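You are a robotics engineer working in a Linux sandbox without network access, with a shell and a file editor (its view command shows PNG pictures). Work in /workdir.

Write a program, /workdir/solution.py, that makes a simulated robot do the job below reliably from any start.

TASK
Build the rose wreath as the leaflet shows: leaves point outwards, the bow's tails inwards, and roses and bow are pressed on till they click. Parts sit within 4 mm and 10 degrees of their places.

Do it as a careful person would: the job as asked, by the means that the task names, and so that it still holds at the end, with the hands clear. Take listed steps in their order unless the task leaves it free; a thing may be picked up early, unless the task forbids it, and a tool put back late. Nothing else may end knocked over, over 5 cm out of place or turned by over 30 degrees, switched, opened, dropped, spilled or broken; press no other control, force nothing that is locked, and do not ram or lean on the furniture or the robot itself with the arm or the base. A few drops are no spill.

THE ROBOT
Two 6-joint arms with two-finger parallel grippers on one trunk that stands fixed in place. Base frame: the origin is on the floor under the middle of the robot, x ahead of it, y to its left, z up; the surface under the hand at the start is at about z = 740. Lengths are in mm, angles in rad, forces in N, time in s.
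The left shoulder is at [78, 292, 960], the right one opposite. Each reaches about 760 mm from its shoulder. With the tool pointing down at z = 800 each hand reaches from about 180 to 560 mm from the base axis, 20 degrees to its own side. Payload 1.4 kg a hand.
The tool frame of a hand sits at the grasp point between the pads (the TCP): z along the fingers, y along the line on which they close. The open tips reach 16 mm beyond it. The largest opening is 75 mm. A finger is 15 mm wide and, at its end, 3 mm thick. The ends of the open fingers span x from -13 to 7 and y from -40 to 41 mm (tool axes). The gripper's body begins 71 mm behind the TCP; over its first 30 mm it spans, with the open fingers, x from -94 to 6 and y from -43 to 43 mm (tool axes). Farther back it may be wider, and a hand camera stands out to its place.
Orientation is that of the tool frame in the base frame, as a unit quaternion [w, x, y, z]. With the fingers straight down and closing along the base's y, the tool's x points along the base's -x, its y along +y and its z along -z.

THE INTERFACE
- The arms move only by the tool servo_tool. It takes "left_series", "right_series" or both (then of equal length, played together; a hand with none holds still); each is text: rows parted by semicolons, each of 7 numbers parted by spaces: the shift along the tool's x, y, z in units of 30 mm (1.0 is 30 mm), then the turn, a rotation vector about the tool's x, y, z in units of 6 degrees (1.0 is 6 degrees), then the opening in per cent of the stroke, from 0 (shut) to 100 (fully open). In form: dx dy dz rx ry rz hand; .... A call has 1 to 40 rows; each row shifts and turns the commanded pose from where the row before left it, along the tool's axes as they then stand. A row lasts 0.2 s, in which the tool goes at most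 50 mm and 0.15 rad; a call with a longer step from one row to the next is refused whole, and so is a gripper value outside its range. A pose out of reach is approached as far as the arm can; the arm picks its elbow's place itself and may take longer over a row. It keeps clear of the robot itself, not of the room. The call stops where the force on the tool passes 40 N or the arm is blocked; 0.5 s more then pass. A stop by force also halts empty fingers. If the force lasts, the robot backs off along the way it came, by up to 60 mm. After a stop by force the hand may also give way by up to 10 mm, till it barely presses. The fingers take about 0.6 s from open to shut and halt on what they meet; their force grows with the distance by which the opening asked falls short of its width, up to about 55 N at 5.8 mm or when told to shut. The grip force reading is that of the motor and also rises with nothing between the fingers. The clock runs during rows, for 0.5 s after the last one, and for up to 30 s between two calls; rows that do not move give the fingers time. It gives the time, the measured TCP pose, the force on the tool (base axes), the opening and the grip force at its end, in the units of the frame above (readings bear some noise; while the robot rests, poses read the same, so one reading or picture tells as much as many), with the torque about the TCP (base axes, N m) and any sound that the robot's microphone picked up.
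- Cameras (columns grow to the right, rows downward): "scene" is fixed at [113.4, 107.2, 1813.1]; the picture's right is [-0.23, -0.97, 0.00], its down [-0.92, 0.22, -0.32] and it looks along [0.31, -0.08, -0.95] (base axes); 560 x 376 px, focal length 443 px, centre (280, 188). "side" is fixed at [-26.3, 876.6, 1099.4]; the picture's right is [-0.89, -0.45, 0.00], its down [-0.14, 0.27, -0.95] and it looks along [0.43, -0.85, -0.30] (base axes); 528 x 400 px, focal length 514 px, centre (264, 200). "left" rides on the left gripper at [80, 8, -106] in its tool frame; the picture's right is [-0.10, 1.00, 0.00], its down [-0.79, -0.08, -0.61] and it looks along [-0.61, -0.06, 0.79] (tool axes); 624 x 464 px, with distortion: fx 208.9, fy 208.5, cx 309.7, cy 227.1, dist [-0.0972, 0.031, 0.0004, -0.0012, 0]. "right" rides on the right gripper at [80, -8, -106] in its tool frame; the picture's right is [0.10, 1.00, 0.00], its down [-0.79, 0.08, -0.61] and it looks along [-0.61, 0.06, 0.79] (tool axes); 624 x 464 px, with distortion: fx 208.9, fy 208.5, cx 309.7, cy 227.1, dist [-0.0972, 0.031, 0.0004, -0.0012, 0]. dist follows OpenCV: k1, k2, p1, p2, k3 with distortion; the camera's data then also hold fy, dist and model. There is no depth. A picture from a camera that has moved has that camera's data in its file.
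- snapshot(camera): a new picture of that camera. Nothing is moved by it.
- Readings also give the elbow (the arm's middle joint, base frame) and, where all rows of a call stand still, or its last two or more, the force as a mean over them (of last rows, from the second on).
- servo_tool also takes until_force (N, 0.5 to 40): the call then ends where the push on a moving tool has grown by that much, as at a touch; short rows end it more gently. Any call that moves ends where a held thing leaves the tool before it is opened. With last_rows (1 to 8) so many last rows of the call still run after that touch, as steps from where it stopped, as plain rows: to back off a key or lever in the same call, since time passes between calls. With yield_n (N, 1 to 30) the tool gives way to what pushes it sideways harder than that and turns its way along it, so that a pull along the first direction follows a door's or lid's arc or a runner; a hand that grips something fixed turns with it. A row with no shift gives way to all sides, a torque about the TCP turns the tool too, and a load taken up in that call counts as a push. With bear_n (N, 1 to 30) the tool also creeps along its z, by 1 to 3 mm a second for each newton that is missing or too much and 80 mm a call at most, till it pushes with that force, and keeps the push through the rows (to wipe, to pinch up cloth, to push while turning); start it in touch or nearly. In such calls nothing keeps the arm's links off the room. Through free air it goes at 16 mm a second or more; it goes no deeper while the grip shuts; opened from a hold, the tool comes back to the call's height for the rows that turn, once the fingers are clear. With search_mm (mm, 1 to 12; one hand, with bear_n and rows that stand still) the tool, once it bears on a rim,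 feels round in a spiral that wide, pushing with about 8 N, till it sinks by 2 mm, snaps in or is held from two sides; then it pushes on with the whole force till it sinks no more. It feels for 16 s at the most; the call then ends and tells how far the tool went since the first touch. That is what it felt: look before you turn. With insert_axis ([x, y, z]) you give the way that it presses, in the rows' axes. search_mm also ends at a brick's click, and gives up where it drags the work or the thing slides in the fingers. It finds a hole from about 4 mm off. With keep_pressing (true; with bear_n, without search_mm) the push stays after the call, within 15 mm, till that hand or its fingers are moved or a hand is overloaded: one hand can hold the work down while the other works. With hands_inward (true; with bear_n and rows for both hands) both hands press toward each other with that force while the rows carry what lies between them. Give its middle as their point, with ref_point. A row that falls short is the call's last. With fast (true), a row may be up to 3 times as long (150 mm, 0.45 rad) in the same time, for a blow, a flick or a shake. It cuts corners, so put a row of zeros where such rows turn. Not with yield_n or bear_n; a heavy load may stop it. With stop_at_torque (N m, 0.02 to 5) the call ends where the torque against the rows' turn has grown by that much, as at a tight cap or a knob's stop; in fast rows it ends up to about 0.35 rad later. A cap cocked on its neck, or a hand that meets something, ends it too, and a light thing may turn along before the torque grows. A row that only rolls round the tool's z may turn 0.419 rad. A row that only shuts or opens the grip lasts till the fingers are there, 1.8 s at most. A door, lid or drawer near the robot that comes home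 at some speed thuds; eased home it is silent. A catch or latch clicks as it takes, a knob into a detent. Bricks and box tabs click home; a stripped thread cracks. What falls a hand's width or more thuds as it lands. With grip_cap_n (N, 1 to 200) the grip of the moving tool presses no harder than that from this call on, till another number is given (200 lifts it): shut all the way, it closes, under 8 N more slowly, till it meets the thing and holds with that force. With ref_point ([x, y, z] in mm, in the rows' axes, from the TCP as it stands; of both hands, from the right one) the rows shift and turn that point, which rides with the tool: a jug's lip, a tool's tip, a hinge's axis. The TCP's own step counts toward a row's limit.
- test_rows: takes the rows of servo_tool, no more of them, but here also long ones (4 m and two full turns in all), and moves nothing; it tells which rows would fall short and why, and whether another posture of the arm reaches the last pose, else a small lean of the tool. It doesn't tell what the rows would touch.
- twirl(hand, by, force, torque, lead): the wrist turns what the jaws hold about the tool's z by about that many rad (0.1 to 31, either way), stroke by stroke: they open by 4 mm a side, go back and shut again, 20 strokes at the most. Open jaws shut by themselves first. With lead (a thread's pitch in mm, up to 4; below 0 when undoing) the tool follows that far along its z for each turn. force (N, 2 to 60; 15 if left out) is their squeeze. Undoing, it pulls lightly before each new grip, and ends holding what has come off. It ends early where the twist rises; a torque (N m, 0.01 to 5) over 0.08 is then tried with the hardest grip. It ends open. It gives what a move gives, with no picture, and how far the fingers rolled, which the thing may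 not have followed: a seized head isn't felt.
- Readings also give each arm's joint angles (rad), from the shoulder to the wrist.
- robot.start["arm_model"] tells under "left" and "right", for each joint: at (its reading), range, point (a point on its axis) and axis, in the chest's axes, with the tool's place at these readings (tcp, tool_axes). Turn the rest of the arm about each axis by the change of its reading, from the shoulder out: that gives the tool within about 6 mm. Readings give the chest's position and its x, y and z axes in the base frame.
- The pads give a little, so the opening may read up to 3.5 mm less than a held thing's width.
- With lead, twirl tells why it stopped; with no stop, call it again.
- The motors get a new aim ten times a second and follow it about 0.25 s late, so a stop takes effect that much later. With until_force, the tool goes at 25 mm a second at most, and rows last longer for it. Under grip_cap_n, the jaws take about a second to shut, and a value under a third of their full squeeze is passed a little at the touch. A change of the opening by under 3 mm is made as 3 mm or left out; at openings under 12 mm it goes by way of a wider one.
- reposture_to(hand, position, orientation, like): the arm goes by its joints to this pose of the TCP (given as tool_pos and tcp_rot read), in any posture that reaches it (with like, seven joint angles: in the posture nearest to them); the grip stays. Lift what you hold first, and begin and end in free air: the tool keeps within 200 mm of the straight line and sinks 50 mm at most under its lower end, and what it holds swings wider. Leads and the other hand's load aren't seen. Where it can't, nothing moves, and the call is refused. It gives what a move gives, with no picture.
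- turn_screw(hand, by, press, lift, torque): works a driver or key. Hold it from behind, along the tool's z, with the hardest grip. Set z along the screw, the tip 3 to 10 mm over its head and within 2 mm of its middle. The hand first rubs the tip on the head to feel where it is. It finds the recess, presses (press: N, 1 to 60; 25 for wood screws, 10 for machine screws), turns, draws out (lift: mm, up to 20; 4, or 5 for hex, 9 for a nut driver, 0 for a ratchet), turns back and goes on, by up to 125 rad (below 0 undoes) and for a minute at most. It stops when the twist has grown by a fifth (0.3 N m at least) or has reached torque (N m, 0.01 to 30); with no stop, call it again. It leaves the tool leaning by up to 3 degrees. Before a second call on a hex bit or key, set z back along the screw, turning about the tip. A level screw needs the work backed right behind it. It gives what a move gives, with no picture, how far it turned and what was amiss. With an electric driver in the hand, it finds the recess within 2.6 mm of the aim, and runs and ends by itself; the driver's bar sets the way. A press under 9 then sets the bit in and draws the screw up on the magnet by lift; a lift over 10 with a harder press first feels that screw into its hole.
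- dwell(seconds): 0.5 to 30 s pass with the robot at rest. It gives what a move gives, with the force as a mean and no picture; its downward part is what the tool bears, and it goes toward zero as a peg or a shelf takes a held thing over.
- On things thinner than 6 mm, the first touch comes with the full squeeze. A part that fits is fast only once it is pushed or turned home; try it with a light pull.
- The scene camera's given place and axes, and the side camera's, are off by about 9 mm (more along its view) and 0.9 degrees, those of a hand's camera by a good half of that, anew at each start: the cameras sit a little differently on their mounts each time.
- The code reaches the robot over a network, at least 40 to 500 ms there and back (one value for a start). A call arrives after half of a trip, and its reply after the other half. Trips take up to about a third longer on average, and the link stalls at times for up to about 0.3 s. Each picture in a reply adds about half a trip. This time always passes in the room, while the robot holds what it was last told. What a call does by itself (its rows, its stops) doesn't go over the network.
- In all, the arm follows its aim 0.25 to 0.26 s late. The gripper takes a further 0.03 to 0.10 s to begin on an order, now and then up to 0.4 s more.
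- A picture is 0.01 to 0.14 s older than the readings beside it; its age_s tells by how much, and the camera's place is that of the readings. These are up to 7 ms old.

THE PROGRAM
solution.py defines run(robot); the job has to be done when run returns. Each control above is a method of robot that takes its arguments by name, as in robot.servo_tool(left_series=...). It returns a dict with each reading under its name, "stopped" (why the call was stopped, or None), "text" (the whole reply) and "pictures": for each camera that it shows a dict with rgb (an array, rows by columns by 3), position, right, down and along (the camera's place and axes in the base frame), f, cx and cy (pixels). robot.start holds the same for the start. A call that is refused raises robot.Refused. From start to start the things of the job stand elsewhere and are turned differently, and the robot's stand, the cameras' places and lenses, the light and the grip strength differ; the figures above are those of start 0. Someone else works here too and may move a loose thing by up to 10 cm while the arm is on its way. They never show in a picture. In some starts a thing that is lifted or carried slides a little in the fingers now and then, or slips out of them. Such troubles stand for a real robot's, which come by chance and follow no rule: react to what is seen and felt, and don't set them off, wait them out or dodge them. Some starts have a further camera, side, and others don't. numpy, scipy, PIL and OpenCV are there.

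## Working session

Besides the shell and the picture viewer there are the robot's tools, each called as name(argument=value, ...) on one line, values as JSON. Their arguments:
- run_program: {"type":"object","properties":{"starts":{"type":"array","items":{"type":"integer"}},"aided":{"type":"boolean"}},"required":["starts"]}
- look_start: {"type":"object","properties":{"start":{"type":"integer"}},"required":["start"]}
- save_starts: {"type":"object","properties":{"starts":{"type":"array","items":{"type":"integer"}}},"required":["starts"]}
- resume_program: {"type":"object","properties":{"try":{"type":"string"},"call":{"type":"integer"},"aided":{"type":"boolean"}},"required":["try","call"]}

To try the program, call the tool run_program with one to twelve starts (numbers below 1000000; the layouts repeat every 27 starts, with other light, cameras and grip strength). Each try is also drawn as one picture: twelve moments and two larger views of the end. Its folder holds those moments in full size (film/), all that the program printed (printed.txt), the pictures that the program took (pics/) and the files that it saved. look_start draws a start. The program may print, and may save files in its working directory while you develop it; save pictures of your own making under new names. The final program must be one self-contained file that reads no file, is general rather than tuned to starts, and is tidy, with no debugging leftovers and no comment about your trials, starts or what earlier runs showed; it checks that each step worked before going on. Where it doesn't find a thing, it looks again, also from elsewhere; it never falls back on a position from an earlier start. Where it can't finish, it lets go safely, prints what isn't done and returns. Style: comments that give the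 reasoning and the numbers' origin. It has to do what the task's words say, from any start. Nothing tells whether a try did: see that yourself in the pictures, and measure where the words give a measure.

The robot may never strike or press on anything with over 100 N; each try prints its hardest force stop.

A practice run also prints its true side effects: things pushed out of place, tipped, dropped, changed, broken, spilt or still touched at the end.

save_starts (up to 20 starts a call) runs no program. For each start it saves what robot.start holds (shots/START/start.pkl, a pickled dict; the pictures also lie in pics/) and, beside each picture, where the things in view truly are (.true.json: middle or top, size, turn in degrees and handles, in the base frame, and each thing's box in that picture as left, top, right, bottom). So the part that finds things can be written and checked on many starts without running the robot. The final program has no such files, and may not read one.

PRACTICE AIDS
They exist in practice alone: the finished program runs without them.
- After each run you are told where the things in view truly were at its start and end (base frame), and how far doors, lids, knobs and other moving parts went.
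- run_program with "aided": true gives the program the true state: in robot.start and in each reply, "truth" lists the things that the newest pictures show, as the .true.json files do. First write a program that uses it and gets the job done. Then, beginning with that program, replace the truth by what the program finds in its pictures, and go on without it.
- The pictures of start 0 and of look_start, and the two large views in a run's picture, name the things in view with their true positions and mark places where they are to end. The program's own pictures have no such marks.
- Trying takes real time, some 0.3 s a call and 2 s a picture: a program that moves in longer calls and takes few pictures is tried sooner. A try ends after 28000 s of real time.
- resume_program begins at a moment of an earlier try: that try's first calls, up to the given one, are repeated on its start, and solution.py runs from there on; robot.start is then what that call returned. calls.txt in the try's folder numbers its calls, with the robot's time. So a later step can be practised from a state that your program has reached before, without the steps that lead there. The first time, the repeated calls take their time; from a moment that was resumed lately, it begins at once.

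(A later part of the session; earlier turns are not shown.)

run_program(starts=[7,3], aided=true)

```text
start 7: the program ran to its end; ended at 1303 s after 918 calls; force stops 0; side effects: none; picture: runs/052_start7/film.png
truly, at the start (base frame, mm): looped wreath arc middle [593.0, 39.0, 751.0], turned -86.0 degrees; plain wreath arc middle [649.0, 253.0, 762.0], turned 59.0 degrees; plain wreath arc middle [536.0, 359.0, 765.0], turned -91.0 degrees; plain wreath arc middle [468.0, 360.0, 765.0], turned -91.0 degrees; leaf sprig middle [366.0, -46.0, 742.0], turned 6.0 degrees; leaf sprig middle [529.0, -219.0, 759.0], turned 2.0 degrees; leaf sprig middle [311.0, -328.0, 742.0], turned -80.0 degrees; leaf sprig middle [631.0, -110.0, 742.0], turned -38.0 degrees; leaf sprig middle [626.0, -188.0, 742.0], turned -63.0 degrees; wreath rose middle [496.0, 2.0, 756.0], turned -16.0 degrees; wreath rose middle [591.0, -346.0, 760.0], turned -8.0 degrees; wreath rose middle [454.0, -221.0, 770.0], turned -88.0 degrees; wreath rose middle [320.0, -188.0, 756.0], turned -122.0 degrees; wreath rose middle [435.0, -390.0, 756.0], turned -103.0 degrees; wreath rose middle [418.0, 45.0, 756.0], turned -109.0 degrees; satin bow middle [323.0, 120.0, 754.0], turned 1.0 degrees
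truly, at the end (base frame, mm): looped wreath arc middle [593.0, 39.0, 751.0], turned -86.0 degrees; plain wreath arc middle [649.0, 253.0, 762.0], turned 59.0 degrees; plain wreath arc middle [536.0, 359.0, 765.0], turned -91.0 degrees; plain wreath arc middle [468.0, 360.0, 765.0], turned -91.0 degrees; leaf sprig middle [366.0, -46.0, 742.0], turned 6.0 degrees; leaf sprig middle [529.0, -219.0, 759.0], turned 2.0 degrees; leaf sprig middle [311.0, -328.0, 742.0], turned -80.0 degrees; leaf sprig middle [631.0, -110.0, 742.0], turned -38.0 degrees; leaf sprig middle [626.0, -188.0, 742.0], turned -63.0 degrees; wreath rose middle [496.0, 2.0, 756.0], turned -16.0 degrees; wreath rose middle [591.0, -346.0, 760.0], turned -8.0 degrees; wreath rose middle [454.0, -221.0, 770.0], turned -88.0 degrees; wreath rose middle [320.0, -188.0, 756.0], turned -122.0 degrees; wreath rose middle [435.0, -390.0, 756.0], turned -103.0 degrees; wreath rose middle [418.0, 45.0, 756.0], turned -109.0 degrees; satin bow middle [323.0, 120.0, 754.0], turned 1.0 degrees

start 3: the program ran to its end; ended at 1376 s after 881 calls; force stops 0; side effects: none; picture: runs/052_start3/film.png
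truly, at the start (base frame, mm): looped wreath arc middle [519.0, -14.0, 751.0], turned 80.0 degrees; plain wreath arc middle [544.0, 260.0, 765.0], turned 98.0 degrees; plain wreath arc middle [468.0, 235.0, 765.0], turned 98.0 degrees; plain wreath arc middle [391.0, 266.0, 765.0], turned -85.0 degrees; leaf sprig middle [394.0, 64.0, 742.0], turned -86.0 degrees; leaf sprig middle [477.0, -310.0, 759.0], turned 0.0 degrees; leaf sprig middle [595.0, -174.0, 742.0], turned 138.0 degrees; leaf sprig middle [293.0, -460.0, 742.0], turned -127.0 degrees; leaf sprig middle [417.0, -509.0, 742.0], turned -60.0 degrees; wreath rose middle [616.0, -365.0, 756.0], turned 26.0 degrees; wreath rose middle [253.0, -302.0, 756.0], turned 29.0 degrees; wreath rose middle [385.0, -330.0, 770.0], turned -108.0 degrees; wreath rose middle [361.0, -43.0, 756.0], turned -113.0 degrees; wreath rose middle [266.0, -222.0, 756.0], turned -135.0 degrees; wreath rose middle [260.0, -75.0, 756.0], turned 125.0 degrees; satin bow middle [309.0, 89.0, 754.0], turned -3.0 degrees
truly, at the end (base frame, mm): looped wreath arc middle [519.0, -14.0, 751.0], turned 80.0 degrees; plain wreath arc middle [544.0, 260.0, 765.0], turned 98.0 degrees; plain wreath arc middle [468.0, 235.0, 765.0], turned 98.0 degrees; plain wreath arc middle [391.0, 266.0, 765.0], turned -85.0 degrees; leaf sprig middle [394.0, 64.0, 742.0], turned -86.0 degrees; leaf sprig middle [477.0, -310.0, 759.0], turned 0.0 degrees; leaf sprig middle [595.0, -174.0, 742.0], turned 138.0 degrees; leaf sprig middle [293.0, -460.0, 742.0], turned -127.0 degrees; leaf sprig middle [417.0, -509.0, 742.0], turned -60.0 degrees; wreath rose middle [616.0, -365.0, 756.0], turned 26.0 degrees; wreath rose middle [253.0, -302.0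, 756.0], turned 29.0 degrees; wreath rose middle [385.0, -330.0, 770.0], turned -108.0 degrees; wreath rose middle [361.0, -43.0, 756.0], turned -113.0 degrees; wreath rose middle [266.0, -222.0, 756.0], turned -135.0 degrees; wreath rose middle [260.0, -75.0, 756.0], turned 125.0 degrees; satin bow middle [309.0, 89.0, 754.0], turned -3.0 degrees
```

```bash
cd /workdir && ls && wc -l src/* && cat exps/drift.py
```

```text
arcs.py
ba.py
ba_run.py
build.py
cal1.py
cal2.py
cal3.py
check.py
dev.py
ed.py
exps
findtest.py
fing.py
fit_leaf.py
fit_rb.py
hard.py
kin0.py
leaves.py
lg.sh
lib.py
log.sh
mkset.py
montage.py
pics
plot.py
pushes.py
raw.py
reach.py
reach2.py
rect.py
refind.py
roses.py
runs
seen.py
shapefit.py
shapes0.py
shots
side.py
solution.py
src
src_old1
src_old2
sset.py
start0
t_.py
tmp
truth.py
v.py
views.py
why.py
wit.py
   193 src/a_base.py
   195 src/b_arm.py
   330 src/c_vision.py
   141 src/d_shapes.py
   128 src/e_calib.py
   107 src/f_space.py
   219 src/fa_find.py
   290 src/g_grasps.py
   258 src/h_bench.py
   142 src/i_wreath.py
   206 src/j_fitting.py
   301 src/k_build.py
  2510 total
def run(robot):
    global ROBOT
    ROBOT=Counted(robot); arms=[Arm(ROBOT,'left'),Arm(ROBOT,'right')]; arm=arms[0]; arms[1].swing(arms[1].parking); log=[]; rng=np.random.default_rng(0)
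    def rec(tag,**k):
        r=arm.reply; log.append(dict(tag=tag,p=P,q=arm.q,cmd=arm.kin.inverse(arm.command),f=r.get('left_mean force'),f1=r['left_ft_force'],t=r['left_ft_torque'],J=arm.kin.jacobian(arm.q),tool=arm.tool,**k))
    for P,(p,lean) in enumerate((((531,-13,830),.52),((450,100,830),.17),((330,100,830),0),((590,100,830),.66))):
        p=np.array(p,float); T=pose(leaning(arm,p,np.array([[lean,0,0.3]]))[0],p)
        arm.swing(shifted(T,60*UP)); arm.go(T,1.5); say(P,arm.room(T))
        base=arm.kin.forward(arm.q-arm.BIAS); arm.send([base]*4); rec('still')
        for i in range(3): arm.send([arm.command]*4); rec('still')
        for size in (.1,.5):
            for i in range(14): arm.send([shifted(base,UP*size*(i%2==0))]*4); rec('jit',size=size)
        for i in range(8):
            arm.go(shifted(T,UP+np.r_[rng.normal(size=2),0]),1.0); arm.go(T,.7); rec('over',T=T)
            arm.go(shifted(T,-9*UP),step=2,touching=True); rec('down',T=T)
        for i in range(8):
            arm.go(shifted(T,UP+np.r_[rng.normal(size=2),0]),1.0); arm.go(T,.7); rec('over1',T=T)
            q=arm.q.copy(); e=np.eye(6)[1]; d=-9/arm.kin.jacobian(q)[2,1]
            arm.send([arm.kin.forward(q-arm.BIAS+e*(np.sign(d)*arm.BAND[1]+d*s)) for s in (.3,.65,1,1,1)]); rec('down1',T=T)
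        arm.go(shifted(T,60*UP))
    pickle.dump(log,open('drift.pkl','wb'))
```

```bash
cd /workdir && cat src/a_base.py src/b_arm.py
```

```text
import contextlib
import copy
import functools
import itertools
import re

import cv2
import numpy as np
from scipy.linalg import block_diag
from scipy.spatial.distance import cdist
from scipy.spatial.transform import Rotation

def say(*a): pass  #DEV
def mark(*a, **k): pass  #DEV
def note(*a): pass  #DEV
def checkpoint(*a): pass  #DEV
# Lengths are in mm and angles in rad; a pose is a 4x4 matrix.
DEG = np.pi / 180
UP = np.array([0.0, 0.0, 1.0])
TABLE, BOARD_TOP = 740.0, 754.0
TOOL_DOWN = np.diag([-1.0, 1.0, -1.0])  # fingers straight down, closing along the base's y


# ---------------------------------------------------------------- geometry

def rot(vector):
    return cv2.Rodrigues(np.asarray(vector, float))[0]


def rotvec(R):
    return Rotation.from_matrix(R).as_rotvec()


def rot_x(angle):
    return rot([angle, 0, 0])


def rot_y(angle):
    return rot([0, angle, 0])


def rot_z(angle):
    return rot([0, 0, angle])


def pose(R=None, p=(0, 0, 0)):
    T = np.eye(4)
    if R is not None:
        T[:3, :3] = R
    T[:3, 3] = p
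    return T


def inv(T):
    return pose(T[:3, :3].T, -T[:3, :3].T @ T[:3, 3])


def apply(T, points):
    return np.asarray(points, float) @ T[:3, :3].T + T[:3, 3]


def shifted(T, offset):
    return pose(T[:3, :3], T[:3, 3] + offset)


def unit(v):
    return v / np.maximum(np.linalg.norm(v, axis=-1, keepdims=True), 1e-9)


def wrap(angle):
    return (angle + np.pi) % (2 * np.pi) - np.pi


def gap(A, B):
    """Distance and angle between two poses."""
    return np.linalg.norm(A[:3, 3] - B[:3, 3]), np.linalg.norm(rotvec(A[:3, :3].T @ B[:3, :3]))


def nudge(T, move, pivot):
    """Turn a pose about a pivot by move[3:], then shift it by move[:3]."""
    R = rot(move[3:])
    return pose(R, pivot - R @ pivot + move[:3]) @ T


def twist(A, B, pivot):
    """The move that nudges A into B."""
    D = B @ inv(A)
    return np.r_[apply(D, pivot) - pivot, rotvec(D[:3, :3])]


def screws(axes, points, pivot):
    """The moves at a pivot that unit turns about some axes make, as columns."""
    return np.vstack([np.cross(axes, pivot - points).T, np.transpose(axes)])


def freedoms(T, pivot):
    """The moves at a pivot that unit shifts along, and unit turns about, a frame's own axes make."""
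    return np.hstack([np.vstack([T[:3, :3], np.zeros((3, 3))]), screws(T[:3, :3].T, T[:3, 3], pivot)])


def small(move):
    return pose(rot(move[3:]), move[:3])


def heading_of(T):
    return np.arctan2(T[1, 0], T[0, 0])


def tilt_of(T):
    return np.arccos(np.clip(T[..., 2, 2], -1, 1))


def between(A, B, share):
    turn = rot(rotvec(B[:3, :3] @ A[:3, :3].T) * share)
    return pose(turn @ A[:3, :3], A[:3, 3] + share * (B[:3, 3] - A[:3, 3]))


def line(A, B, step):
    """Poses from A (left out) to B, at most a step and 0.12 rad apart."""
    distance, angle = gap(A, B)
    count = int(max(distance / step, angle / 0.12)) + 1
    return np.array([between(A, B, (i + 1) / count) for i in range(count)])


class Kinematics:
    """One arm: a yaw joint, three parallel pitch joints, a sideways wrist joint and a roll."""

    JOINTS = [0, 1, 3, 4, 5, 6]  # the third of the seven readings is always zero
    SQUARE = np.array([0, 0, 1, 1, 1, 0]) * np.pi / 2  # arm straight ahead, tool straight down

    def __init__(self, model, chest):
        self.at = np.array(model["at"])[self.JOINTS]
        self.points = np.array(model["point"])[self.JOINTS] + chest
        self.axes = unit(np.array(model["axis"])[self.JOINTS])
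        self.tool = pose(Rotation.from_matrix(np.array(model["tool_axes"]).T).as_matrix(), np.array(model["tcp"]) + chest)
        self.low, self.high = np.array(model["range"])[self.JOINTS].T
        # Restate the arm in its square posture, in which the inverse has a closed form.
        tool, self.points, axes = self.chain(self.SQUARE)
        self.at, self.axes, self.tool = self.SQUARE, np.round(axes), pose(TOOL_DOWN, tool[:3, 3])
        self.signs = self.axes.sum(1)
        self.foot = self.points[0, :2]
        wrist = np.array([self.points[5, 0], self.foot[1], self.points[4, 2]])
        self.wrist_in_tool = apply(inv(self.tool), wrist)
        plane = np.c_[self.points[1:4, 0] - self.foot[0], self.points[1:4, 2]]
        self.shoulder = plane[0]
        self.links = np.array([plane[1] - plane[0], plane[2] - plane[1], [wrist[0] - self.foot[0], wrist[2]] - plane[2]])

    def chain(self, q):
        """The tool's pose, and a point on and the direction of each joint's axis."""
        T, points, axes = np.eye(4), [], []
        for point, axis, angle in zip(self.points, self.axes, q - self.at):
            points.append(apply(T, point))
            axes.append(T[:3, :3] @ axis)
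            R = rot(axis * angle)
            T = T @ pose(R, point - R @ point)
        return T @ self.tool, np.array(points), np.array(axes)

    def forward(self, q):
        return self.chain(q)[0]

    def jacobian(self, q):
        T, points, axes = self.chain(q)
        return screws(axes, points, T[:3, 3])

    def inverse(self, T):
        """Joint angles for one pose or a stack of them; where it is too short, the arm is stretched out."""
        R, p = T[..., :3, :3], T[..., :3, 3]
        wrist = p + R @ self.wrist_in_tool
        dx, dy = wrist[..., 0] - self.foot[0], wrist[..., 1] - self.foot[1]
        azimuth = np.arctan2(dy, dx)
        c, s = np.cos(azimuth)[..., None], np.sin(azimuth)[..., None]
        M = R @ TOOL_DOWN
        row_x, row_y, row_z = c * M[..., 0, :] + s * M[..., 1, :], c * M[..., 1, :] - s * M[..., 0, :], M[..., 2, :]
        lean = -np.arcsin(np.clip(row_y[..., 2], -1, 1))
        pitch = np.arctan2(row_x[..., 2], row_z[..., 2])
        roll = np.arctan2(row_y[..., 0], row_y[..., 1])
        lengths = np.linalg.norm(self.links, axis=1)
        rests = np.arctan2(self.links[:, 0], self.links[:, 1])
        out = np.hypot(dx, dy) - lengths[2] * np.sin(rests[2] + pitch) - self.shoulder[0]
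        up = wrist[..., 2] - lengths[2] * np.cos(rests[2] + pitch) - self.shoulder[1]
        bend = np.arccos(np.clip((out ** 2 + up ** 2 - lengths[0] ** 2 - lengths[1] ** 2) / (2 * lengths[0] * lengths[1]), -1, 1))
        upper = np.arctan2(out, up) - np.arctan2(lengths[1] * np.sin(bend), lengths[0] + lengths[1] * np.cos(bend))
        first, second = upper - rests[0], bend - rests[1] + rests[0]
        return np.stack([azimuth, first, second, pitch - first - second, lean, roll], -1) * self.signs + self.at

    def margin(self, q):
        """How far the joints are from their stops, and the elbow from 0.3 rad short of stretched out; at -0.1 either is used up."""
        stretched = self.at[2] - np.arctan2(*self.links[1]) + np.arctan2(*self.links[0])
        stops = np.minimum(q - self.low, self.high - q).min(-1)
        return np.minimum(np.minimum(stops, 4 * stops - 0.18), (q[..., 2] - stretched - 0.3) / 2)

    def reaches(self, q):
        return self.margin(q).min() > -0.11
# ---------------------------------------------------------------- the arms

class Trouble(Exception):
    """A step did not work; it is begun again from a fresh look."""


class Arm:
    """One arm: where its tool truly is, and how to bring it to a place in spite of the friction in its joints."""

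    # A joint only starts once its command leads by enough to break its friction, so it rests within a band
    # round the command.  Half widths and middles (reading minus command), from slow to-and-fro steps.
    BAND = np.array([7.5, 23.0, 14.0, 11.0, 11.0, 10.0]) / 1000
    BIAS = np.array([0.0, 0.0, 4.0, 0.0, 0.0, 0.0]) / 1000
    STIFFNESS = np.array([80.0, 80, 80, 20, 10, 10])  # N m per rad, from the torques read while pressing
    STILL = np.array([0.7, 0.7, 1.0, 1.5, 2.0, 4.0]) / 1000  # smaller joint moves (0.3 mm at the tool) are left out
    # The errors of the readings, as usual value and spread: six numbers each for the joints' zeros, their backlash
    # and their sag per metre of lever, and for the seats of the shoulder and of the camera.
    USUAL = np.r_[np.zeros(6), -0.003, -0.002, -0.0005, -0.0005, -0.0013, -0.0008, np.zeros(18)]
    SPREAD = np.r_[[0.04] * 6, [0.0007] * 6, 1e-6, 0.02, 0.05, 0.05, 0.02, 1e-6,
                   4, 3, 4, 0.006, 0.018, 0.006, 5, 5, 6, 0.007, 0.007, 0.007]

    def __init__(self, robot, side):
        self.robot, self.side, self.sign = robot, side, 1 if side == "left" else -1
        self.kin = Kinematics(robot.start["arm_model"][side], np.array(robot.start["chest position"]))
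        self.shoulder = pose(None, [*self.kin.foot, self.kin.shoulder[1]])
        self.errors = self.USUAL.copy()
        self.slack = np.zeros(6)  # the side of its backlash on which each joint lies, -1 to 1
        self.opening = 100.0
        self.load = self.grasp = None  # the part in the fingers, and the grasp's number
        self.hold = self.anchor = None  # its pose in the tool frame: as last seen, and as it was last known from all sides
        self.dropped = self.clicked = False
        self.parking = pose(rot_z(0.9 * self.sign) @ TOOL_DOWN, [200, 520 * self.sign, 930])  # out of the scene camera's way
        self.q = None
        self.take(robot.start)
        self.command = self.read
        self.mount = inv(self.read) @ camera_pose(robot.start["pictures"][side])

    # ---- where it is

    def take(self, reply):
        self.reply = reply
        w, x, y, z = reply[self.side + "_tcp_rot"]
        self.note(pose(Rotation.from_quat([x, y, z, w]).as_matrix(), reply[self.side + "_tool_pos"]))
        self.width = reply[self.side + "_width"]
        self.force = np.array(reply.get(self.side + "_mean force", reply[self.side + "_ft_force"]))  #DEV
        self.clicked |= bool(re.search("snap|click", str(reply.get("heard"))))

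    def note(self, read):
        q = self.kin.inverse(read)
        if self.q is not None:
            self.slack = np.clip(self.slack + (q - self.q) / 0.004, -1, 1)
        self.read, self.q = read, q

    def seat(self):
        return self.shoulder @ small(self.errors[18:24]) @ inv(self.shoulder)

    def bends(self, q, slack):
        """What each of the joints' 18 errors is multiplied by."""
        return np.array([np.ones(6), slack, self.kin.jacobian(q)[2] / 1000])

    def bend(self, q, slack):
        return (self.bends(q, slack) * self.errors[:18].reshape(3, 6)).sum(0)

    @property
    def tool(self):
        return self.seat() @ self.kin.forward(self.q + self.bend(self.q, self.slack))

    @property
    def eye(self):
        """The camera in the tool frame."""
        return self.mount @ small(self.errors[24:])

    def camera(self, q, slack):
        """The camera's true pose at these readings, and its move for a unit of each error."""
        bends, seat = self.bends(q, slack), self.seat()
        tool, points, axes = self.kin.chain(q + (bends * self.errors[:18].reshape(3, 6)).sum(0))
        T = seat @ tool @ self.eye
        joints = screws(axes @ seat[:3, :3].T, apply(seat, points), T[:3, 3])
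        return T, np.hstack([*(joints * bends[:, None]), freedoms(self.shoulder, T[:3, 3]), freedoms(T, T[:3, 3])])

    def posture(self, T):
        """Readings at which the tool truly has this pose (or these poses), without the backlash."""
        q = self.kin.inverse(inv(self.seat()) @ T)
        return q - self.bend(np.reshape(q, (-1, 6))[-1], np.zeros(6))

    def room(self, T):
        return self.kin.margin(self.posture(T))

    # ---- moving

    def send(self, poses, lag=50.0):
        """Play commanded poses, cut into rows within the limits of 50 mm and 0.15 rad; the tool may stay behind by lag."""
        rows = [self.command]
        for T in poses:
            start = rows[-1]
            distance, angle = gap(start, T)
            count = int(max(distance / 48, angle / 0.145)) + 1
            rows += [between(start, T, (i + 1) / count) for i in range(count)]
        for begin in range(1, len(rows), 40):
            series = []
            for T in rows[begin:begin + 40]:
                step = inv(self.command) @ T
                move = np.r_[step[:3, 3].round(1), rotvec(step[:3, :3]).round(3)]  # the robot keeps no finer steps
                series.append(" ".join(f"{x:.6f}" for x in [*move[:3] / 30, *move[3:] / (6 * DEG), self.opening]))
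                self.command = self.command @ small(move)
            self.take(self.robot.servo_tool(**{self.side + "_series": "; ".join(series)}))
            if self.reply["stopped"]:
                self.stopped(rows[begin - 1:])
            if max(np.multiply(gap(self.read, self.command), [1, 300])) > lag:
                self.command = self.read
                raise Trouble("the %s arm fell short" % self.side)

    def stopped(self, rows):
        """After a stop the command is the measured pose, or lies on that row's line as far along as the tool got."""
        why, self.command = self.reply["stopped"], self.read
        told = re.search(r"row (\d+)", why)
        if told and "measured" not in why:
            start, end = rows[min(int(told[1]), len(rows) - 1) - 1:][:2]
            way = unit(end[:3, 3] - start[:3, 3])
            self.command = shifted(start, way * ((self.read - start)[:3, 3] @ way))
        self.dropped |= "left the tool" in why
        raise Trouble(why)

    def follow(self, path, lead=1.0, rest=2, touching=False):
        """Run through postures, each joint's command leading by its friction band."""
        if not self.kin.reaches(path[-1]):
            raise Trouble("a place is out of the %s arm's reach" % self.side)
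        before = self.q
        held = np.clip(self.kin.inverse(self.command) - self.q + self.BIAS, -0.7 * self.BAND, 0.7 * self.BAND)
        poses, way, run = [], np.zeros(6), np.zeros(6)
        for q in path:
            moves = np.abs(q - before) > self.STILL
            turned = moves & (np.sign(q - before) != way)
            way = np.where(moves, np.sign(q - before), way)
            run = np.where(turned, 0, run) + np.where(moves, np.abs(q - before), 0)
            before = np.where(moves, q, before)
            poses.append(self.kin.forward(before - self.BIAS + np.where(way == 0, held, lead * way * self.BAND)))
        self.send(poses + poses[-1:] * rest)
        # The command is not reported.  A joint that has run rests at the edge of its band, which shows it.
        aim = self.kin.inverse(self.command)
        miss = self.q - self.BIAS + way * self.BAND - aim
        self.command = self.kin.forward(aim + np.where(run > 0.03, np.where(np.abs(miss) > 0.015, 0.7, 0.25) * miss, 0) * (not touching))

    def go(self, T, within=None, step=40.0, touching=False):
        """Move along a straight line; with a tolerance, stop a little short and then settle."""
        if within is None or not self.near(T, 4):
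            path = self.posture(line(self.tool, T, step))
            self.follow(path - self.errors[6:12] * np.sign(path[-1] - self.q), 1.0 if within is None else 0.85, touching=touching)
        if within is not None:
            self.settle(T, within)

    def near(self, T, within):
        distance, angle = gap(self.tool, T)
        return max(distance, 70 * angle) < within

    def settle(self, T, within):
        """Nudge each joint's command till the tool is near enough; a joint that must turn back first crosses its band."""
        goal, moved = self.posture(T), np.ones(6, bool)
        for _ in range(10):
            if self.near(T, within) or not self.kin.reaches(goal):
                break
            miss = goal - self.q - self.errors[6:12] * self.slack
            if _ > 5: say("      settle", (miss * 1000).round(), ((self.kin.inverse(self.command) - self.q + self.BIAS) * 1000).round(), self.force)  #DEV
            lead = self.kin.inverse(self.command) - self.q + self.BIAS
            way, before = np.sign(miss), self.q
            pushed = np.maximum(way * lead + np.abs(miss) * 0.8 + np.where(moved, 0, 0.12 * self.BAND), 0.6 * self.BAND + 0.6 * np.abs(miss))
            wanted = np.abs(miss) > self.STILL * within * 1.2
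            lead = np.where(wanted, way * np.minimum(pushed, 1.7 * self.BAND + np.abs(miss)), np.clip(lead, -0.7 * self.BAND, 0.7 * self.BAND))
            aim = self.kin.forward(self.q - self.BIAS + lead)
            self.send([between(self.command, aim, 0.7)] + [aim] * 3)
            moved = ~wanted | (way * (self.q - before) > 0.3 * np.abs(miss))

    def swing(self, T):
        """Move with all joints turning evenly, which never leaves their ranges."""
        goal = self.posture(T)
        count = int(np.abs((goal - self.q) * [1, 1, 1, 0.8, 0.6, 0.6]).max() / 0.07) + 1
        self.follow(np.linspace(self.q, goal, count + 1)[1:])

    def grip(self, width):
        self.opening = np.clip(width / 0.75, 0, 100)
        self.send([self.command] * 5, np.inf)

    def strain(self, point, force):
        """How far each joint's command has to lie past its place for the hand to push on a point with a force."""
        read, joints, axes = self.kin.chain(self.q)
        return force @ screws(axes, joints, apply(read @ inv(self.tool), point))[:3] / 1000 / self.STIFFNESS

    def press(self, point, forces):
        """Push a point of the held part straight down, harder and harder, till it clicks; strained so, the wrist does not tilt."""
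        rest, strain = self.q, self.strain(point, -UP)
        for force in forces:
            if not self.clicked:
                self.send([self.kin.forward(rest + force * strain)] * 5, np.inf)
                say('      press', force, self.force.round(1), ((self.q - rest) * 1000).round(), self.reply.get("heard"))  #DEV
        self.send([self.kin.forward(rest)] * 4)
```

```bash
cd /workdir && cat src/h_bench.py src/i_wreath.py
```

```text
# ---------------------------------------------------------------- the bench: moving about and looking

class Part:
    """One of the sixteen parts; once it sits on an arc, its pose follows that arc's."""

    def __init__(self, kind, T):
        self.kind, self.shape, self.host, self.local = kind, SHAPES[kind], None, T
        self.seat, self.setbacks, self.pushes = None, 0, 0
        self.failed = set()  # the arms and grips with which it could not be fitted

    @property
    def T(self):
        return self.local if self.host is None else self.host.T @ self.local

    @T.setter
    def T(self, T):
        self.local = T if self.host is None else inv(self.host.T) @ T

    @property
    def middle(self):
        return apply(self.T, self.shape.middle)


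class Bench:
    """Both arms, and what is known of the table and the things on it."""

    def __init__(self, robot):
        self.robot = robot
        self.arms = [Arm(robot, "left"), Arm(robot, "right")]
        self.parts, self.ground, self.calibration, self.scene_pose = [], Heights(), None, None
        self.tints = {}  # for each camera, the colours of the table and of the boards

    def other(self, arm):
        return self.arms[arm is self.arms[0]]

    def nearest_arm(self, point):
        return min(self.arms, key=lambda arm: np.linalg.norm(arm.kin.foot - point[:2]))

    def things(self, *skipped):
        skipped += tuple(arm.load for arm in self.arms)
        return [(part.shape, part.T) for part in self.parts if part not in skipped]

    def around(self, point, *skipped, radius=190):
        return [(shape, T) for shape, T in self.things(*skipped) if np.linalg.norm(apply(T, shape.middle) - point) < radius]

    def heights(self, *skipped):
        return self.ground.including(self.things(*skipped))

    def airspace(self):
        """The heights for moving about: a part, 33 mm high, may lie anywhere, since things get moved unseen."""
        return Heights(np.maximum(self.heights().top, np.minimum(self.ground.top, BOARD_TOP) + 33))

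    # ---- moving

    def route(self, arm, goal, heights, balls=None):
        """The lowest free way to a pose: up, across with the joints turning evenly, and down."""
        start, seat, width = arm.tool, arm.seat(), max(arm.width, arm.opening * 0.75)
        least = min(-0.04, arm.room(start) - 0.01, arm.room(goal) - 0.01)
        low, high = sorted((start[2, 3], goal[2, 3]))
        for level in (low, high, *(high + rise for rise in (12, 25, 40, 60, 90, 130, 190))):
            first, last = (self.raised(arm, T, level) for T in (start, goal))
            ends = arm.kin.inverse(inv(seat) @ np.array([first, last]))
            if not arm.kin.reaches(ends[1]):
                continue
            count = int(np.abs((ends[1] - ends[0]) * [1, 1, 1, 0.8, 0.6, 0.6]).max() / 0.04) + 1
            swept = np.array([seat @ arm.kin.forward(q) for q in np.linspace(*ends, 2 * (count // 2) + 3)])
            even = swept.copy()
            even[:, 2, 3] = np.linspace(first[2, 3], last[2, 3], len(even))
            for across in (even, swept):
                # The tool strays by about a centimetre on the move; the ends may lie closer than that beside something tall.
                free = heights.free(across, width, 12, 7)
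                if level > high + 30:
                    close = np.linalg.norm(across[:, None, :3, 3] - across[[0, -1], :3, 3], axis=2).min(1) < 40
                    free[close] = heights.free(across[close], width, -4, 7)
                if arm.room(across).min() > least and free.all() and (not arm.load or heights.clears(across @ arm.hold, arm.load.shape.sparse, 14, 8).all()):
                    legs = [(start, first, line(start, first, 25)), (first, last, across[2::2]), (last, goal, line(last, goal, 25))]
                    legs = [arm.posture(leg) for A, B, leg in legs if gap(A, B)[0] + 100 * gap(A, B)[1] > 1]
                    berth = balls and min(30, apart(arm_balls(arm, arm.q), balls) - 12)
                    if not balls or all(apart(arm_balls(arm, q), balls) > berth for leg in legs for q in leg):
                        return legs
        return None

    def raised(self, arm, T, level):
        """A pose lifted to a level; an arm that is nearly stretched out draws in as it rises."""
        rise, inward = max(0, level - T[2, 3]), unit(np.r_[arm.kin.foot - T[:2, 3], 0])
        options = np.array([shifted(T, rise * (UP + share * inward)) for share in (0, 0.25, 0.5, 0.8)])
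        return options[np.minimum(arm.room(options), min(0, arm.room(T) - 0.01)).argmax()]

    def back_off(self, arm, heights, balls):
        """Rise out of a tight place, away from the other arm."""
        options = [line(arm.tool, shifted(arm.tool, 45.0 * way), 15) for way in grid([-2, -1, 0, 1, 2], [-2, -1, 0, 1, 2], [1, 2])]
        gaps = [min(apart(arm_balls(arm, q), balls) for q in arm.posture(path[2::2]))
                if arm.room(path[-1]) > 0 and heights.free(path[2:], arm.width).all() else -np.inf for path in options]
        if max(gaps) > min(30, apart(arm_balls(arm, arm.q), balls)):
            arm.go(options[np.argmax(gaps)][-1], step=20)

    def travel(self, arm, goal):
        """Bring an arm to a pose; the other one first makes way, unless it holds a part."""
        other, heights = self.other(arm), self.airspace()
        if not other.load and goal is not arm.parking:
            with contextlib.suppress(Trouble):
                self.park(other)
        balls = arm_balls(other, other.q)
        legs = self.route(arm, goal, heights, balls)
        if legs is None:
            self.back_off(arm, heights, balls)
            legs = self.route(arm, goal, heights, balls)
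        if legs is None:
            raise Trouble("no free way for the %s arm" % arm.side)
        for leg in legs:
            arm.follow(leg, rest=1)

    def park(self, arm):
        other = self.other(arm)
        if gap(arm.tool, arm.parking)[0] > 40:
            if not other.load and self.route(arm, arm.parking, self.airspace(), arm_balls(other, other.q)) is None:
                self.travel(other, other.parking)
            self.travel(arm, arm.parking)

    # ---- looking

    def snap(self, arm, learn=False):
        """A picture by a hand's camera; the boards' edges in it can refine the calibration."""
        reply = self.robot.snapshot(camera=arm.side)
        picture = reply["pictures"][arm.side]
        arm.note(camera_pose(picture) @ inv(arm.mount))
        view = View(picture, arm.camera(arm.q, arm.slack)[0], *self.tints.get(arm.side, ()))
        view.arm, view.q, view.slack, view.width = arm, arm.q, arm.slack, arm.width
        view = view.behind([(hand_shape(round(each.width)), each.tool) for each in self.arms])
        if learn:
            self.calibration.measure(view.behind(self.things()))
            self.calibration.solve(1)
            view.T = arm.camera(arm.q, arm.slack)[0]
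        note(self, view, reply)  #DEV
        return view

    def overview(self):
        """A picture by the scene camera, with both arms out of its way."""
        for arm in self.arms:
            self.park(arm)
        return View(self.robot.snapshot(camera="scene")["pictures"]["scene"], self.scene_pose, *self.tints.get("scene", ()))

    def viewpoints(self, arm, targets, distances, wish, heights):
        """Free poses from which the camera sees some points, the best first; wish gives the cost of each direction to look from."""
        target, other, sightlines = targets.mean(0), self.other(arm), self.heights()
        R = leaning(arm, target, grid(np.arange(-0.5, 1.3, 0.2), np.arange(-0.9, 0.91, 0.3), np.arange(-1.8, 1.9, 0.36)))
        # The fingers hide the lower half of the picture; these directions lie in the upper one.
        sights = [distance * unit(np.array([a, b, 1.0])) for distance in distances for a in (-0.3, -0.12) for b in (-0.5, 0, 0.5)]
        T = np.concatenate([stack(R, target - R @ (arm.eye[:3, 3] + sight)) for sight in sights])
        T = T[arm.room(T) > 0.06]
        T = T[heights.free(T, 75, 20, 12)]
        if not len(T):
            return
        eyes, postures = (T @ arm.eye)[:, :3, 3], arm.posture(T)
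        rays = targets[:, None] + (eyes[:, None] - targets)[:, :, None] * np.linspace(0.2, 1, 12)[:, None]
        blocked = rays[..., 2] < sightlines.under(rays, 4)
        balls = arm_balls(other, other.q)
        if other.load:  # the balls are made smaller, as what they hold has gaps
            blocked |= (np.linalg.norm(rays[..., None, :] - balls[0][1:], axis=-1) < 0.75 * balls[1][1:]).any(-1)
        hidden = blocked.any(2).mean(1)
        costs = wish(unit(eyes - target)) + np.linalg.norm(eyes - target, axis=1) / 250 + 0.08 * np.abs(postures - arm.q).max(1) + 4 * hidden
        for i in np.argsort(costs):
            # A hand that is watched still has to sink and lean, hence the wide berth.
            if hidden[i] < 0.65 and (not other.load or apart(arm_balls(arm, postures[i]), balls) > 45):
                self.last = costs[i], hidden[i], np.linalg.norm(eyes[i] - target), unit(eyes[i] - target)  #DEV
                yield T[i]

    def stand(self, targets, wish, arms, distances=(165, 215, 290)):
        """Bring the first of some arms that can see some points to its viewpoint, and give that arm."""
        heights = self.airspace()
        for arm in arms:
            other = self.other(arm)
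            for T in itertools.islice(self.viewpoints(arm, np.reshape(targets, (-1, 3)), distances, wish, heights), 0, 24, 4):
                if self.route(arm, T, heights, other.load and arm_balls(other, other.q)) is not None:
                    self.travel(arm, T)
                    return arm
        raise Trouble("no viewpoint")

    def close_views(self, point, count=2):
        """Pictures of a point from steeply above, and then from other sides."""
        arm, views = self.nearest_arm(point), []
        for _ in range(count):
            had = unit(np.reshape([view.T[:3, 3] - point for view in views], (-1, 3)))
            wish = lambda ways: 3 * np.maximum(ways @ had.T - 0.6, 0).sum(1) + np.abs(ways[:, 2] - (0.65 if views else 0.9)) * (1 if views else 3)
            views.append(self.snap(self.stand(point, wish, [arm, self.other(arm)]), learn=True))
        return views

    # ---- getting to know the table

    def calibrate(self):
        """Find the two boards from above, learn the arms' errors from pictures of them, and map the table."""
        for arm in self.arms:
            arm.swing(arm.parking)
        scene, turns = self.overview(), np.arange(-24, 25, 2) * DEG
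        first = find_board(scene, (280, -560), (620, 680), turns)[1]
        sides = ((-620, first[1] - 380), (first[1] + 380, 740))  # the gap between the boards is wider than the wreath
        second = max((find_board(scene, (280, low), (620, high), turns) for low, high in sides if low < high), key=lambda found: found[0])[1]
        boards = sorted((first, second), key=lambda place: -place[1])
        self.calibration, views = Calibration(self.arms, boards), []
        for arm, own in zip(self.arms, boards):
            for between_boards, distance, roll, out, side in Calibration.POSTURES:
                target = np.r_[np.mean(boards, 0)[:2] if between_boards else own[:2], TABLE]
                R = leaning(arm, target, grid(out + np.arange(0, 0.8, 0.1), [side * arm.sign], [roll * arm.sign]))
                T = stack(R, target - R @ (arm.eye[:3, 3] + distance * np.array([-0.2, 0, 0.98])))
                for reachable in T[arm.room(T) > 0.1][:1]:
                    arm.swing(reachable)
                    views.append(self.snap(arm))
            arm.swing(arm.parking)
            views.append(self.snap(arm))
        self.calibration.start(views)
        boards = self.calibration.boards
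        guesses = [Guess(BOARD, lying(place), loose(1e-3, 1e-5), [scene], trust=on_top) for place in boards]
        fit(guesses, (12, 8, 5, 3, 2, 2), [loose(12, 0.016)])
        scene.T = self.scene_pose = guesses[0].views[0].T
        points = np.vstack([apply(lying(place, BOARD_TOP), at_height(grid(*[np.arange(-100, 101, 8)] * 2), 0)) for place in boards])
        for name, own in (("scene", [scene]), *((arm.side, [view for view in views if view.arm is arm]) for arm in self.arms)):
            board = np.median(np.concatenate([view.board_tints(points) for view in own]))
            self.tints[name] = np.median([view.wood for view in own], 0), board
            for view in own:
                view.board = board
        self.ground = map_table([scene] + views, boards)
        for arm in self.arms:  # no picture shows the table under a parked hand, but there is room, as the hand is there
            under = self.ground.within(arm.parking[:3, 3], 200)
            self.ground.top[under] = np.minimum(self.ground.top, np.maximum(Heights().top, arm.parking[2, 3] - 60))[under]
        return [scene] + views

    def missing(self):
        return [kind for kind, count in STOCK.items() for _ in range(count - sum(part.kind == kind for part in self.parts))]

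    def recount(self, views):
        """Find missing parts in some pictures; whatever is doubtful in them gets a closer look."""
        find_parts(views, self.ground, self.things, self.missing, self.close_views, lambda kind, T: self.parts.append(Part(kind, T)))

    def hunt(self):
        """Look all over the table for missing parts."""
        views, boards = [self.overview()], self.calibration.boards
        for y in np.linspace(boards[0, 1] + 130, boards[1, 1] - 190, 4):
            for x in boards[:, 0].mean() + np.array([-130, 170]):
                point = np.array([x, y, BOARD_TOP]) + np.r_[np.random.uniform(-30, 30, 2), 0]
                with contextlib.suppress(Trouble):
                    views.append(self.snap(self.stand(point, lambda ways: 3 - 3 * ways[:, 2], [self.nearest_arm(point)], (270, 330)), learn=True))
        self.recount(views)

    def inspect(self, part, hints=()):
        """Measure a loose part's pose from near by; if it is not there any more, look for it."""
        views = self.close_views(part.middle)
        for last in (False, True):
            near = [view.behind(self.around(part.middle, part)) for view in views]
            quality, _, T = search([part.kind], part.middle, 25 if last else 12, near, self.heights(part), [part.T, *hints])
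            mark(views, "look %.2f" % quality, (part.kind, T))  #DEV
            if quality > (FOUND if last else SURE):
                part.T = T
                return
            if not last:
                views += self.close_views(part.middle, 3)[1:]
        self.parts.remove(part)
        self.recount(views)
        raise Trouble("the %s is not where it was" % NAMES[part.kind])
# ---------------------------------------------------------------- the wreath

# The leaves' tips reach to 133 mm from the ring's middle; more is cleared, as the ring slides while it is built.
WREATH_RADIUS, PLACE_RADIUS = 135.0, 146.0
# The middles of the dovetail (towards the quarter before) and of the socket (towards the next one), on an arc.
# A joint can be pulled 2 mm apart; they coincide when it is half way.
JOINTS = {way: pose(rot_z(45 * way * DEG), [*polar(RING_MID, 45 * way, 0.5 * way - 6), 0]) for way in (-1, 1)}
JOINT_PLAY = loose([0.4, 0.7, 0.3], [0.01, 0.01, 0.02])


class Seat:
    """Where one part belongs: its quarter of the ring, counted anticlockwise from the loop, and its pose on that arc."""

    def __init__(self, kind, quarter, radius=None, degrees=0.0):
        self.kind, self.quarter, self.degrees, self.part = kind, quarter, degrees, None
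        self.local = np.eye(4) if radius is None else pose(rot_z(degrees * DEG), [*polar(radius, degrees), RING_TOP])


def leaflet():
    """The leaflet's steps.  A leaf's x points outwards; so does the bow's, which turns its tails inwards."""
    plain = (1, 2, 3)
    return {"the looped arc": [Seat("looped", 0)],
            "the two side arcs": [Seat("plain", 1), Seat("plain", 3)],
            "the last arc": [Seat("plain", 2)],
            "the five leaves": [Seat("leaf", 0, SLOT_RADIUS, angle) for angle in SLOTS["looped"]]
            + [Seat("leaf", quarter, SLOT_RADIUS) for quarter in plain],
            "the orange roses": [Seat("orange", quarter, RING_MID, PEGS["plain"][0]) for quarter in plain],
            "the white roses": [Seat("white", quarter, RING_MID, PEGS["plain"][1]) for quarter in plain],
            "the bow": [Seat("bow", 0, RING_MID)]}


def flattened(T):
    return lying([*T[:2, 3], heading_of(T)])


def sharp_edged(points):
    """On a dressed arc, the petals' outline is less exact than the rest."""
    return np.where(points[:, 2] > PEG_TOP + 0.1, 0.3, 1)


def distances(part, places):
    """How near a part comes to each of some places on the table."""
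    return np.linalg.norm(apply(part.T, part.shape.sparse)[:, None, :2] - places, axis=2).min(0)


class Wreath:
    """What has been built so far, and where it lies."""

    def __init__(self, bench):
        self.bench, self.steps, self.site = bench, leaflet(), None
        self.seats = sum(self.steps.values(), [])

    @property
    def arcs(self):
        return {seat.quarter: seat.part for seat in self.seats if seat.part and seat.kind in ARCS}

    @property
    def frame(self):
        return self.arcs[0].T if self.arcs else self.site

    def undone(self):
        return [name for name, seats in self.steps.items() if not all(seat.part for seat in seats)]

    def neighbours(self, quarter):
        return {way: self.arcs[(quarter + way) % 4] for way in (-1, 1) if (quarter + way) % 4 in self.arcs}

    def place(self, seat):
        """A seat's pose; that of an arc follows from its neighbours."""
        if seat.kind not in ARCS and seat.quarter in self.arcs:
            return self.arcs[seat.quarter].T @ seat.local
        options = [arc.T @ JOINTS[-way] @ inv(JOINTS[way]) for way, arc in self.neighbours(seat.quarter).items()]
        options = options or [self.frame @ pose(rot_z(seat.quarter * np.pi / 2))]
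        return between(options[0], options[-1], 0.5) @ seat.local

    def holds(self, seat, T):
        """Whether a part with this pose sits in a seat, with some of the allowed 4 mm and 10 degrees to spare."""
        middle, place = pose(None, SHAPES[seat.kind].middle), self.place(seat)
        if seat.kind == "looped":  # it may lie anywhere near the place that was chosen
            return gap(T, flattened(T))[1] < 3 * DEG and abs((T @ middle)[2, 3] - TABLE - middle[2, 3]) < 3.2 and gap(T, place)[0] < 12
        distance, angle = gap(T @ middle, place @ middle)
        say("    holds", seat.kind, seat.quarter, (inv(place @ middle) @ T @ middle)[:3, 3], rotvec((inv(place) @ T)[:3, :3]) / DEG)  #DEV
        return distance < 3.2 and (tilt_of(T) if seat.kind in ROSES else angle) < 8 * DEG

    def fill(self, seat, part):
        T = part.T
        seat.part, part.seat, part.host = part, seat, None if seat.kind in ARCS else self.arcs[seat.quarter]
        part.T = flattened(T) if seat.kind in ARCS else T

    def empty(self, seat):
        part, T = seat.part, seat.part.T
        seat.part = part.seat = part.host = None
        part.T = T

    def choose_site(self):
        """A place between the boards, well within both arms' reach, from which few parts have to be cleared away."""
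        boards = self.bench.calibration.boards
        places = grid(boards[:, 0].mean() + np.arange(-50, 71, 10), np.arange(boards[1, 1], boards[0, 1], 6))
        # A finger at the ring's outside needs 119 mm from its middle.
        costs = 0.5 * np.maximum(119 - self.bench.ground.room(places, TABLE), 0) + np.linalg.norm(places - [390, 40], axis=1) / 50
        for part in self.bench.parts:
            costs += (part.kind != "looped") * (distances(part, places) < PLACE_RADIUS) * (1 + 2 * part.setbacks)
        self.site = lying([*places[costs.argmin()], 0])

    def measure(self, views, part, T, spread, reaches, expected=None):
        """Fit a part and the ring together, and update the ring; gives the part's guess and the ring's share of outline found.

        The last camera is taken as exact, so that everything comes out as that arm reckons, whatever its small errors."""
        bench, middle = self.bench, self.frame[:3, 3]
        arcs = {quarter: arc for quarter, arc in self.arcs.items() if arc is not part}
        roses = [seat for seat in self.seats if seat.kind in ROSES and seat.part not in (None, part)]
        views = [view.behind(bench.around(middle, part, *arcs.values(), *(seat.part for seat in roses), radius=240)) for view in views]
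        ring = [(dressed(arc.kind, tuple((seat.kind, seat.degrees) for seat in roses if seat.quarter == quarter)), arc.T) for quarter, arc in arcs.items()]
        # One arc on another makes no edge to go by.
        hiding = ring if part.kind in ARCS else [(seat.part.shape, seat.part.T) for seat in roses]
        guesses = [Guess(part.shape, T, spread, [view.behind(hiding) for view in views], expected=expected)]
        for number, (shape, known) in enumerate(ring):
            others = [view.behind([(part.shape, T)] + ring[:number] + ring[number + 1:]) for view in views]
            guesses.append(Guess(shape, flattened(known), loose([4, 4, 1.5], [0.005, 0.005, 0.04]), others, middle, sharp_edged))
        numbers = {quarter: number + 1 for number, quarter in enumerate(arcs)}
        ties = [(numbers[k], numbers[(k + 1) % 4], JOINTS[1], JOINTS[-1], JOINT_PLAY) for k in numbers if (k + 1) % 4 in numbers]
        fit(guesses, reaches, [loose(1.2, 0.003)] * (len(views) - 1) + [loose(0.01, 1e-5)], ties)
        share = sum(guess.met.sum() for guess in guesses[1:]) / max(sum(guess.shown.sum() for guess in guesses[1:]), 10) if arcs else 1
        moved = [twist(arc.T, guess.T, arc.middle)[[0, 1, 2]].round(1) for arc, guess in zip(arcs.values(), guesses[1:])]  #DEV
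        say("    measure", (twist(T, guesses[0].T, apply(T, part.shape.middle)) / ([1] * 3 + [DEG] * 3)), guesses[0].met.round(), guesses[0].shown.round(), "ring %.2f" % share, *moved)  #DEV
        if share > 0.4:
            for arc, guess in zip(arcs.values(), guesses[1:]):
                arc.T = guess.T
        mark(guesses[0].views, "measure", (part.kind, guesses[0].T), *[(arc.kind, arc.T) for arc in arcs.values()])  #DEV
        return guesses[0], share

    def relocate(self, views):
        """Find the wreath again after it has been shifted as a whole."""
        middle, rng = self.frame[:3, 3], np.random.default_rng()
        best, spread = np.eye(4)[None], np.array([60, 60, 0.3])
        for blur in (8, 5, 3, 1.5, 0):
            x, y, turn = (rng.normal(size=(1500, 3)) * spread).T
            R = Rotation.from_rotvec(np.outer(turn, UP)).as_matrix()
            moves = best[rng.integers(len(best), size=1500)] @ stack(R, middle - R @ middle + np.c_[x, y, 0 * x])
            scores = sum(cover(seat.part.shape, views, middle, blur)(moves @ seat.part.T) for seat in self.seats if seat.part)
            best, spread = moves[np.argsort(-scores)[:10]], spread / 2.5
        for arc in self.arcs.values():
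            arc.T = best[0] @ arc.T
```

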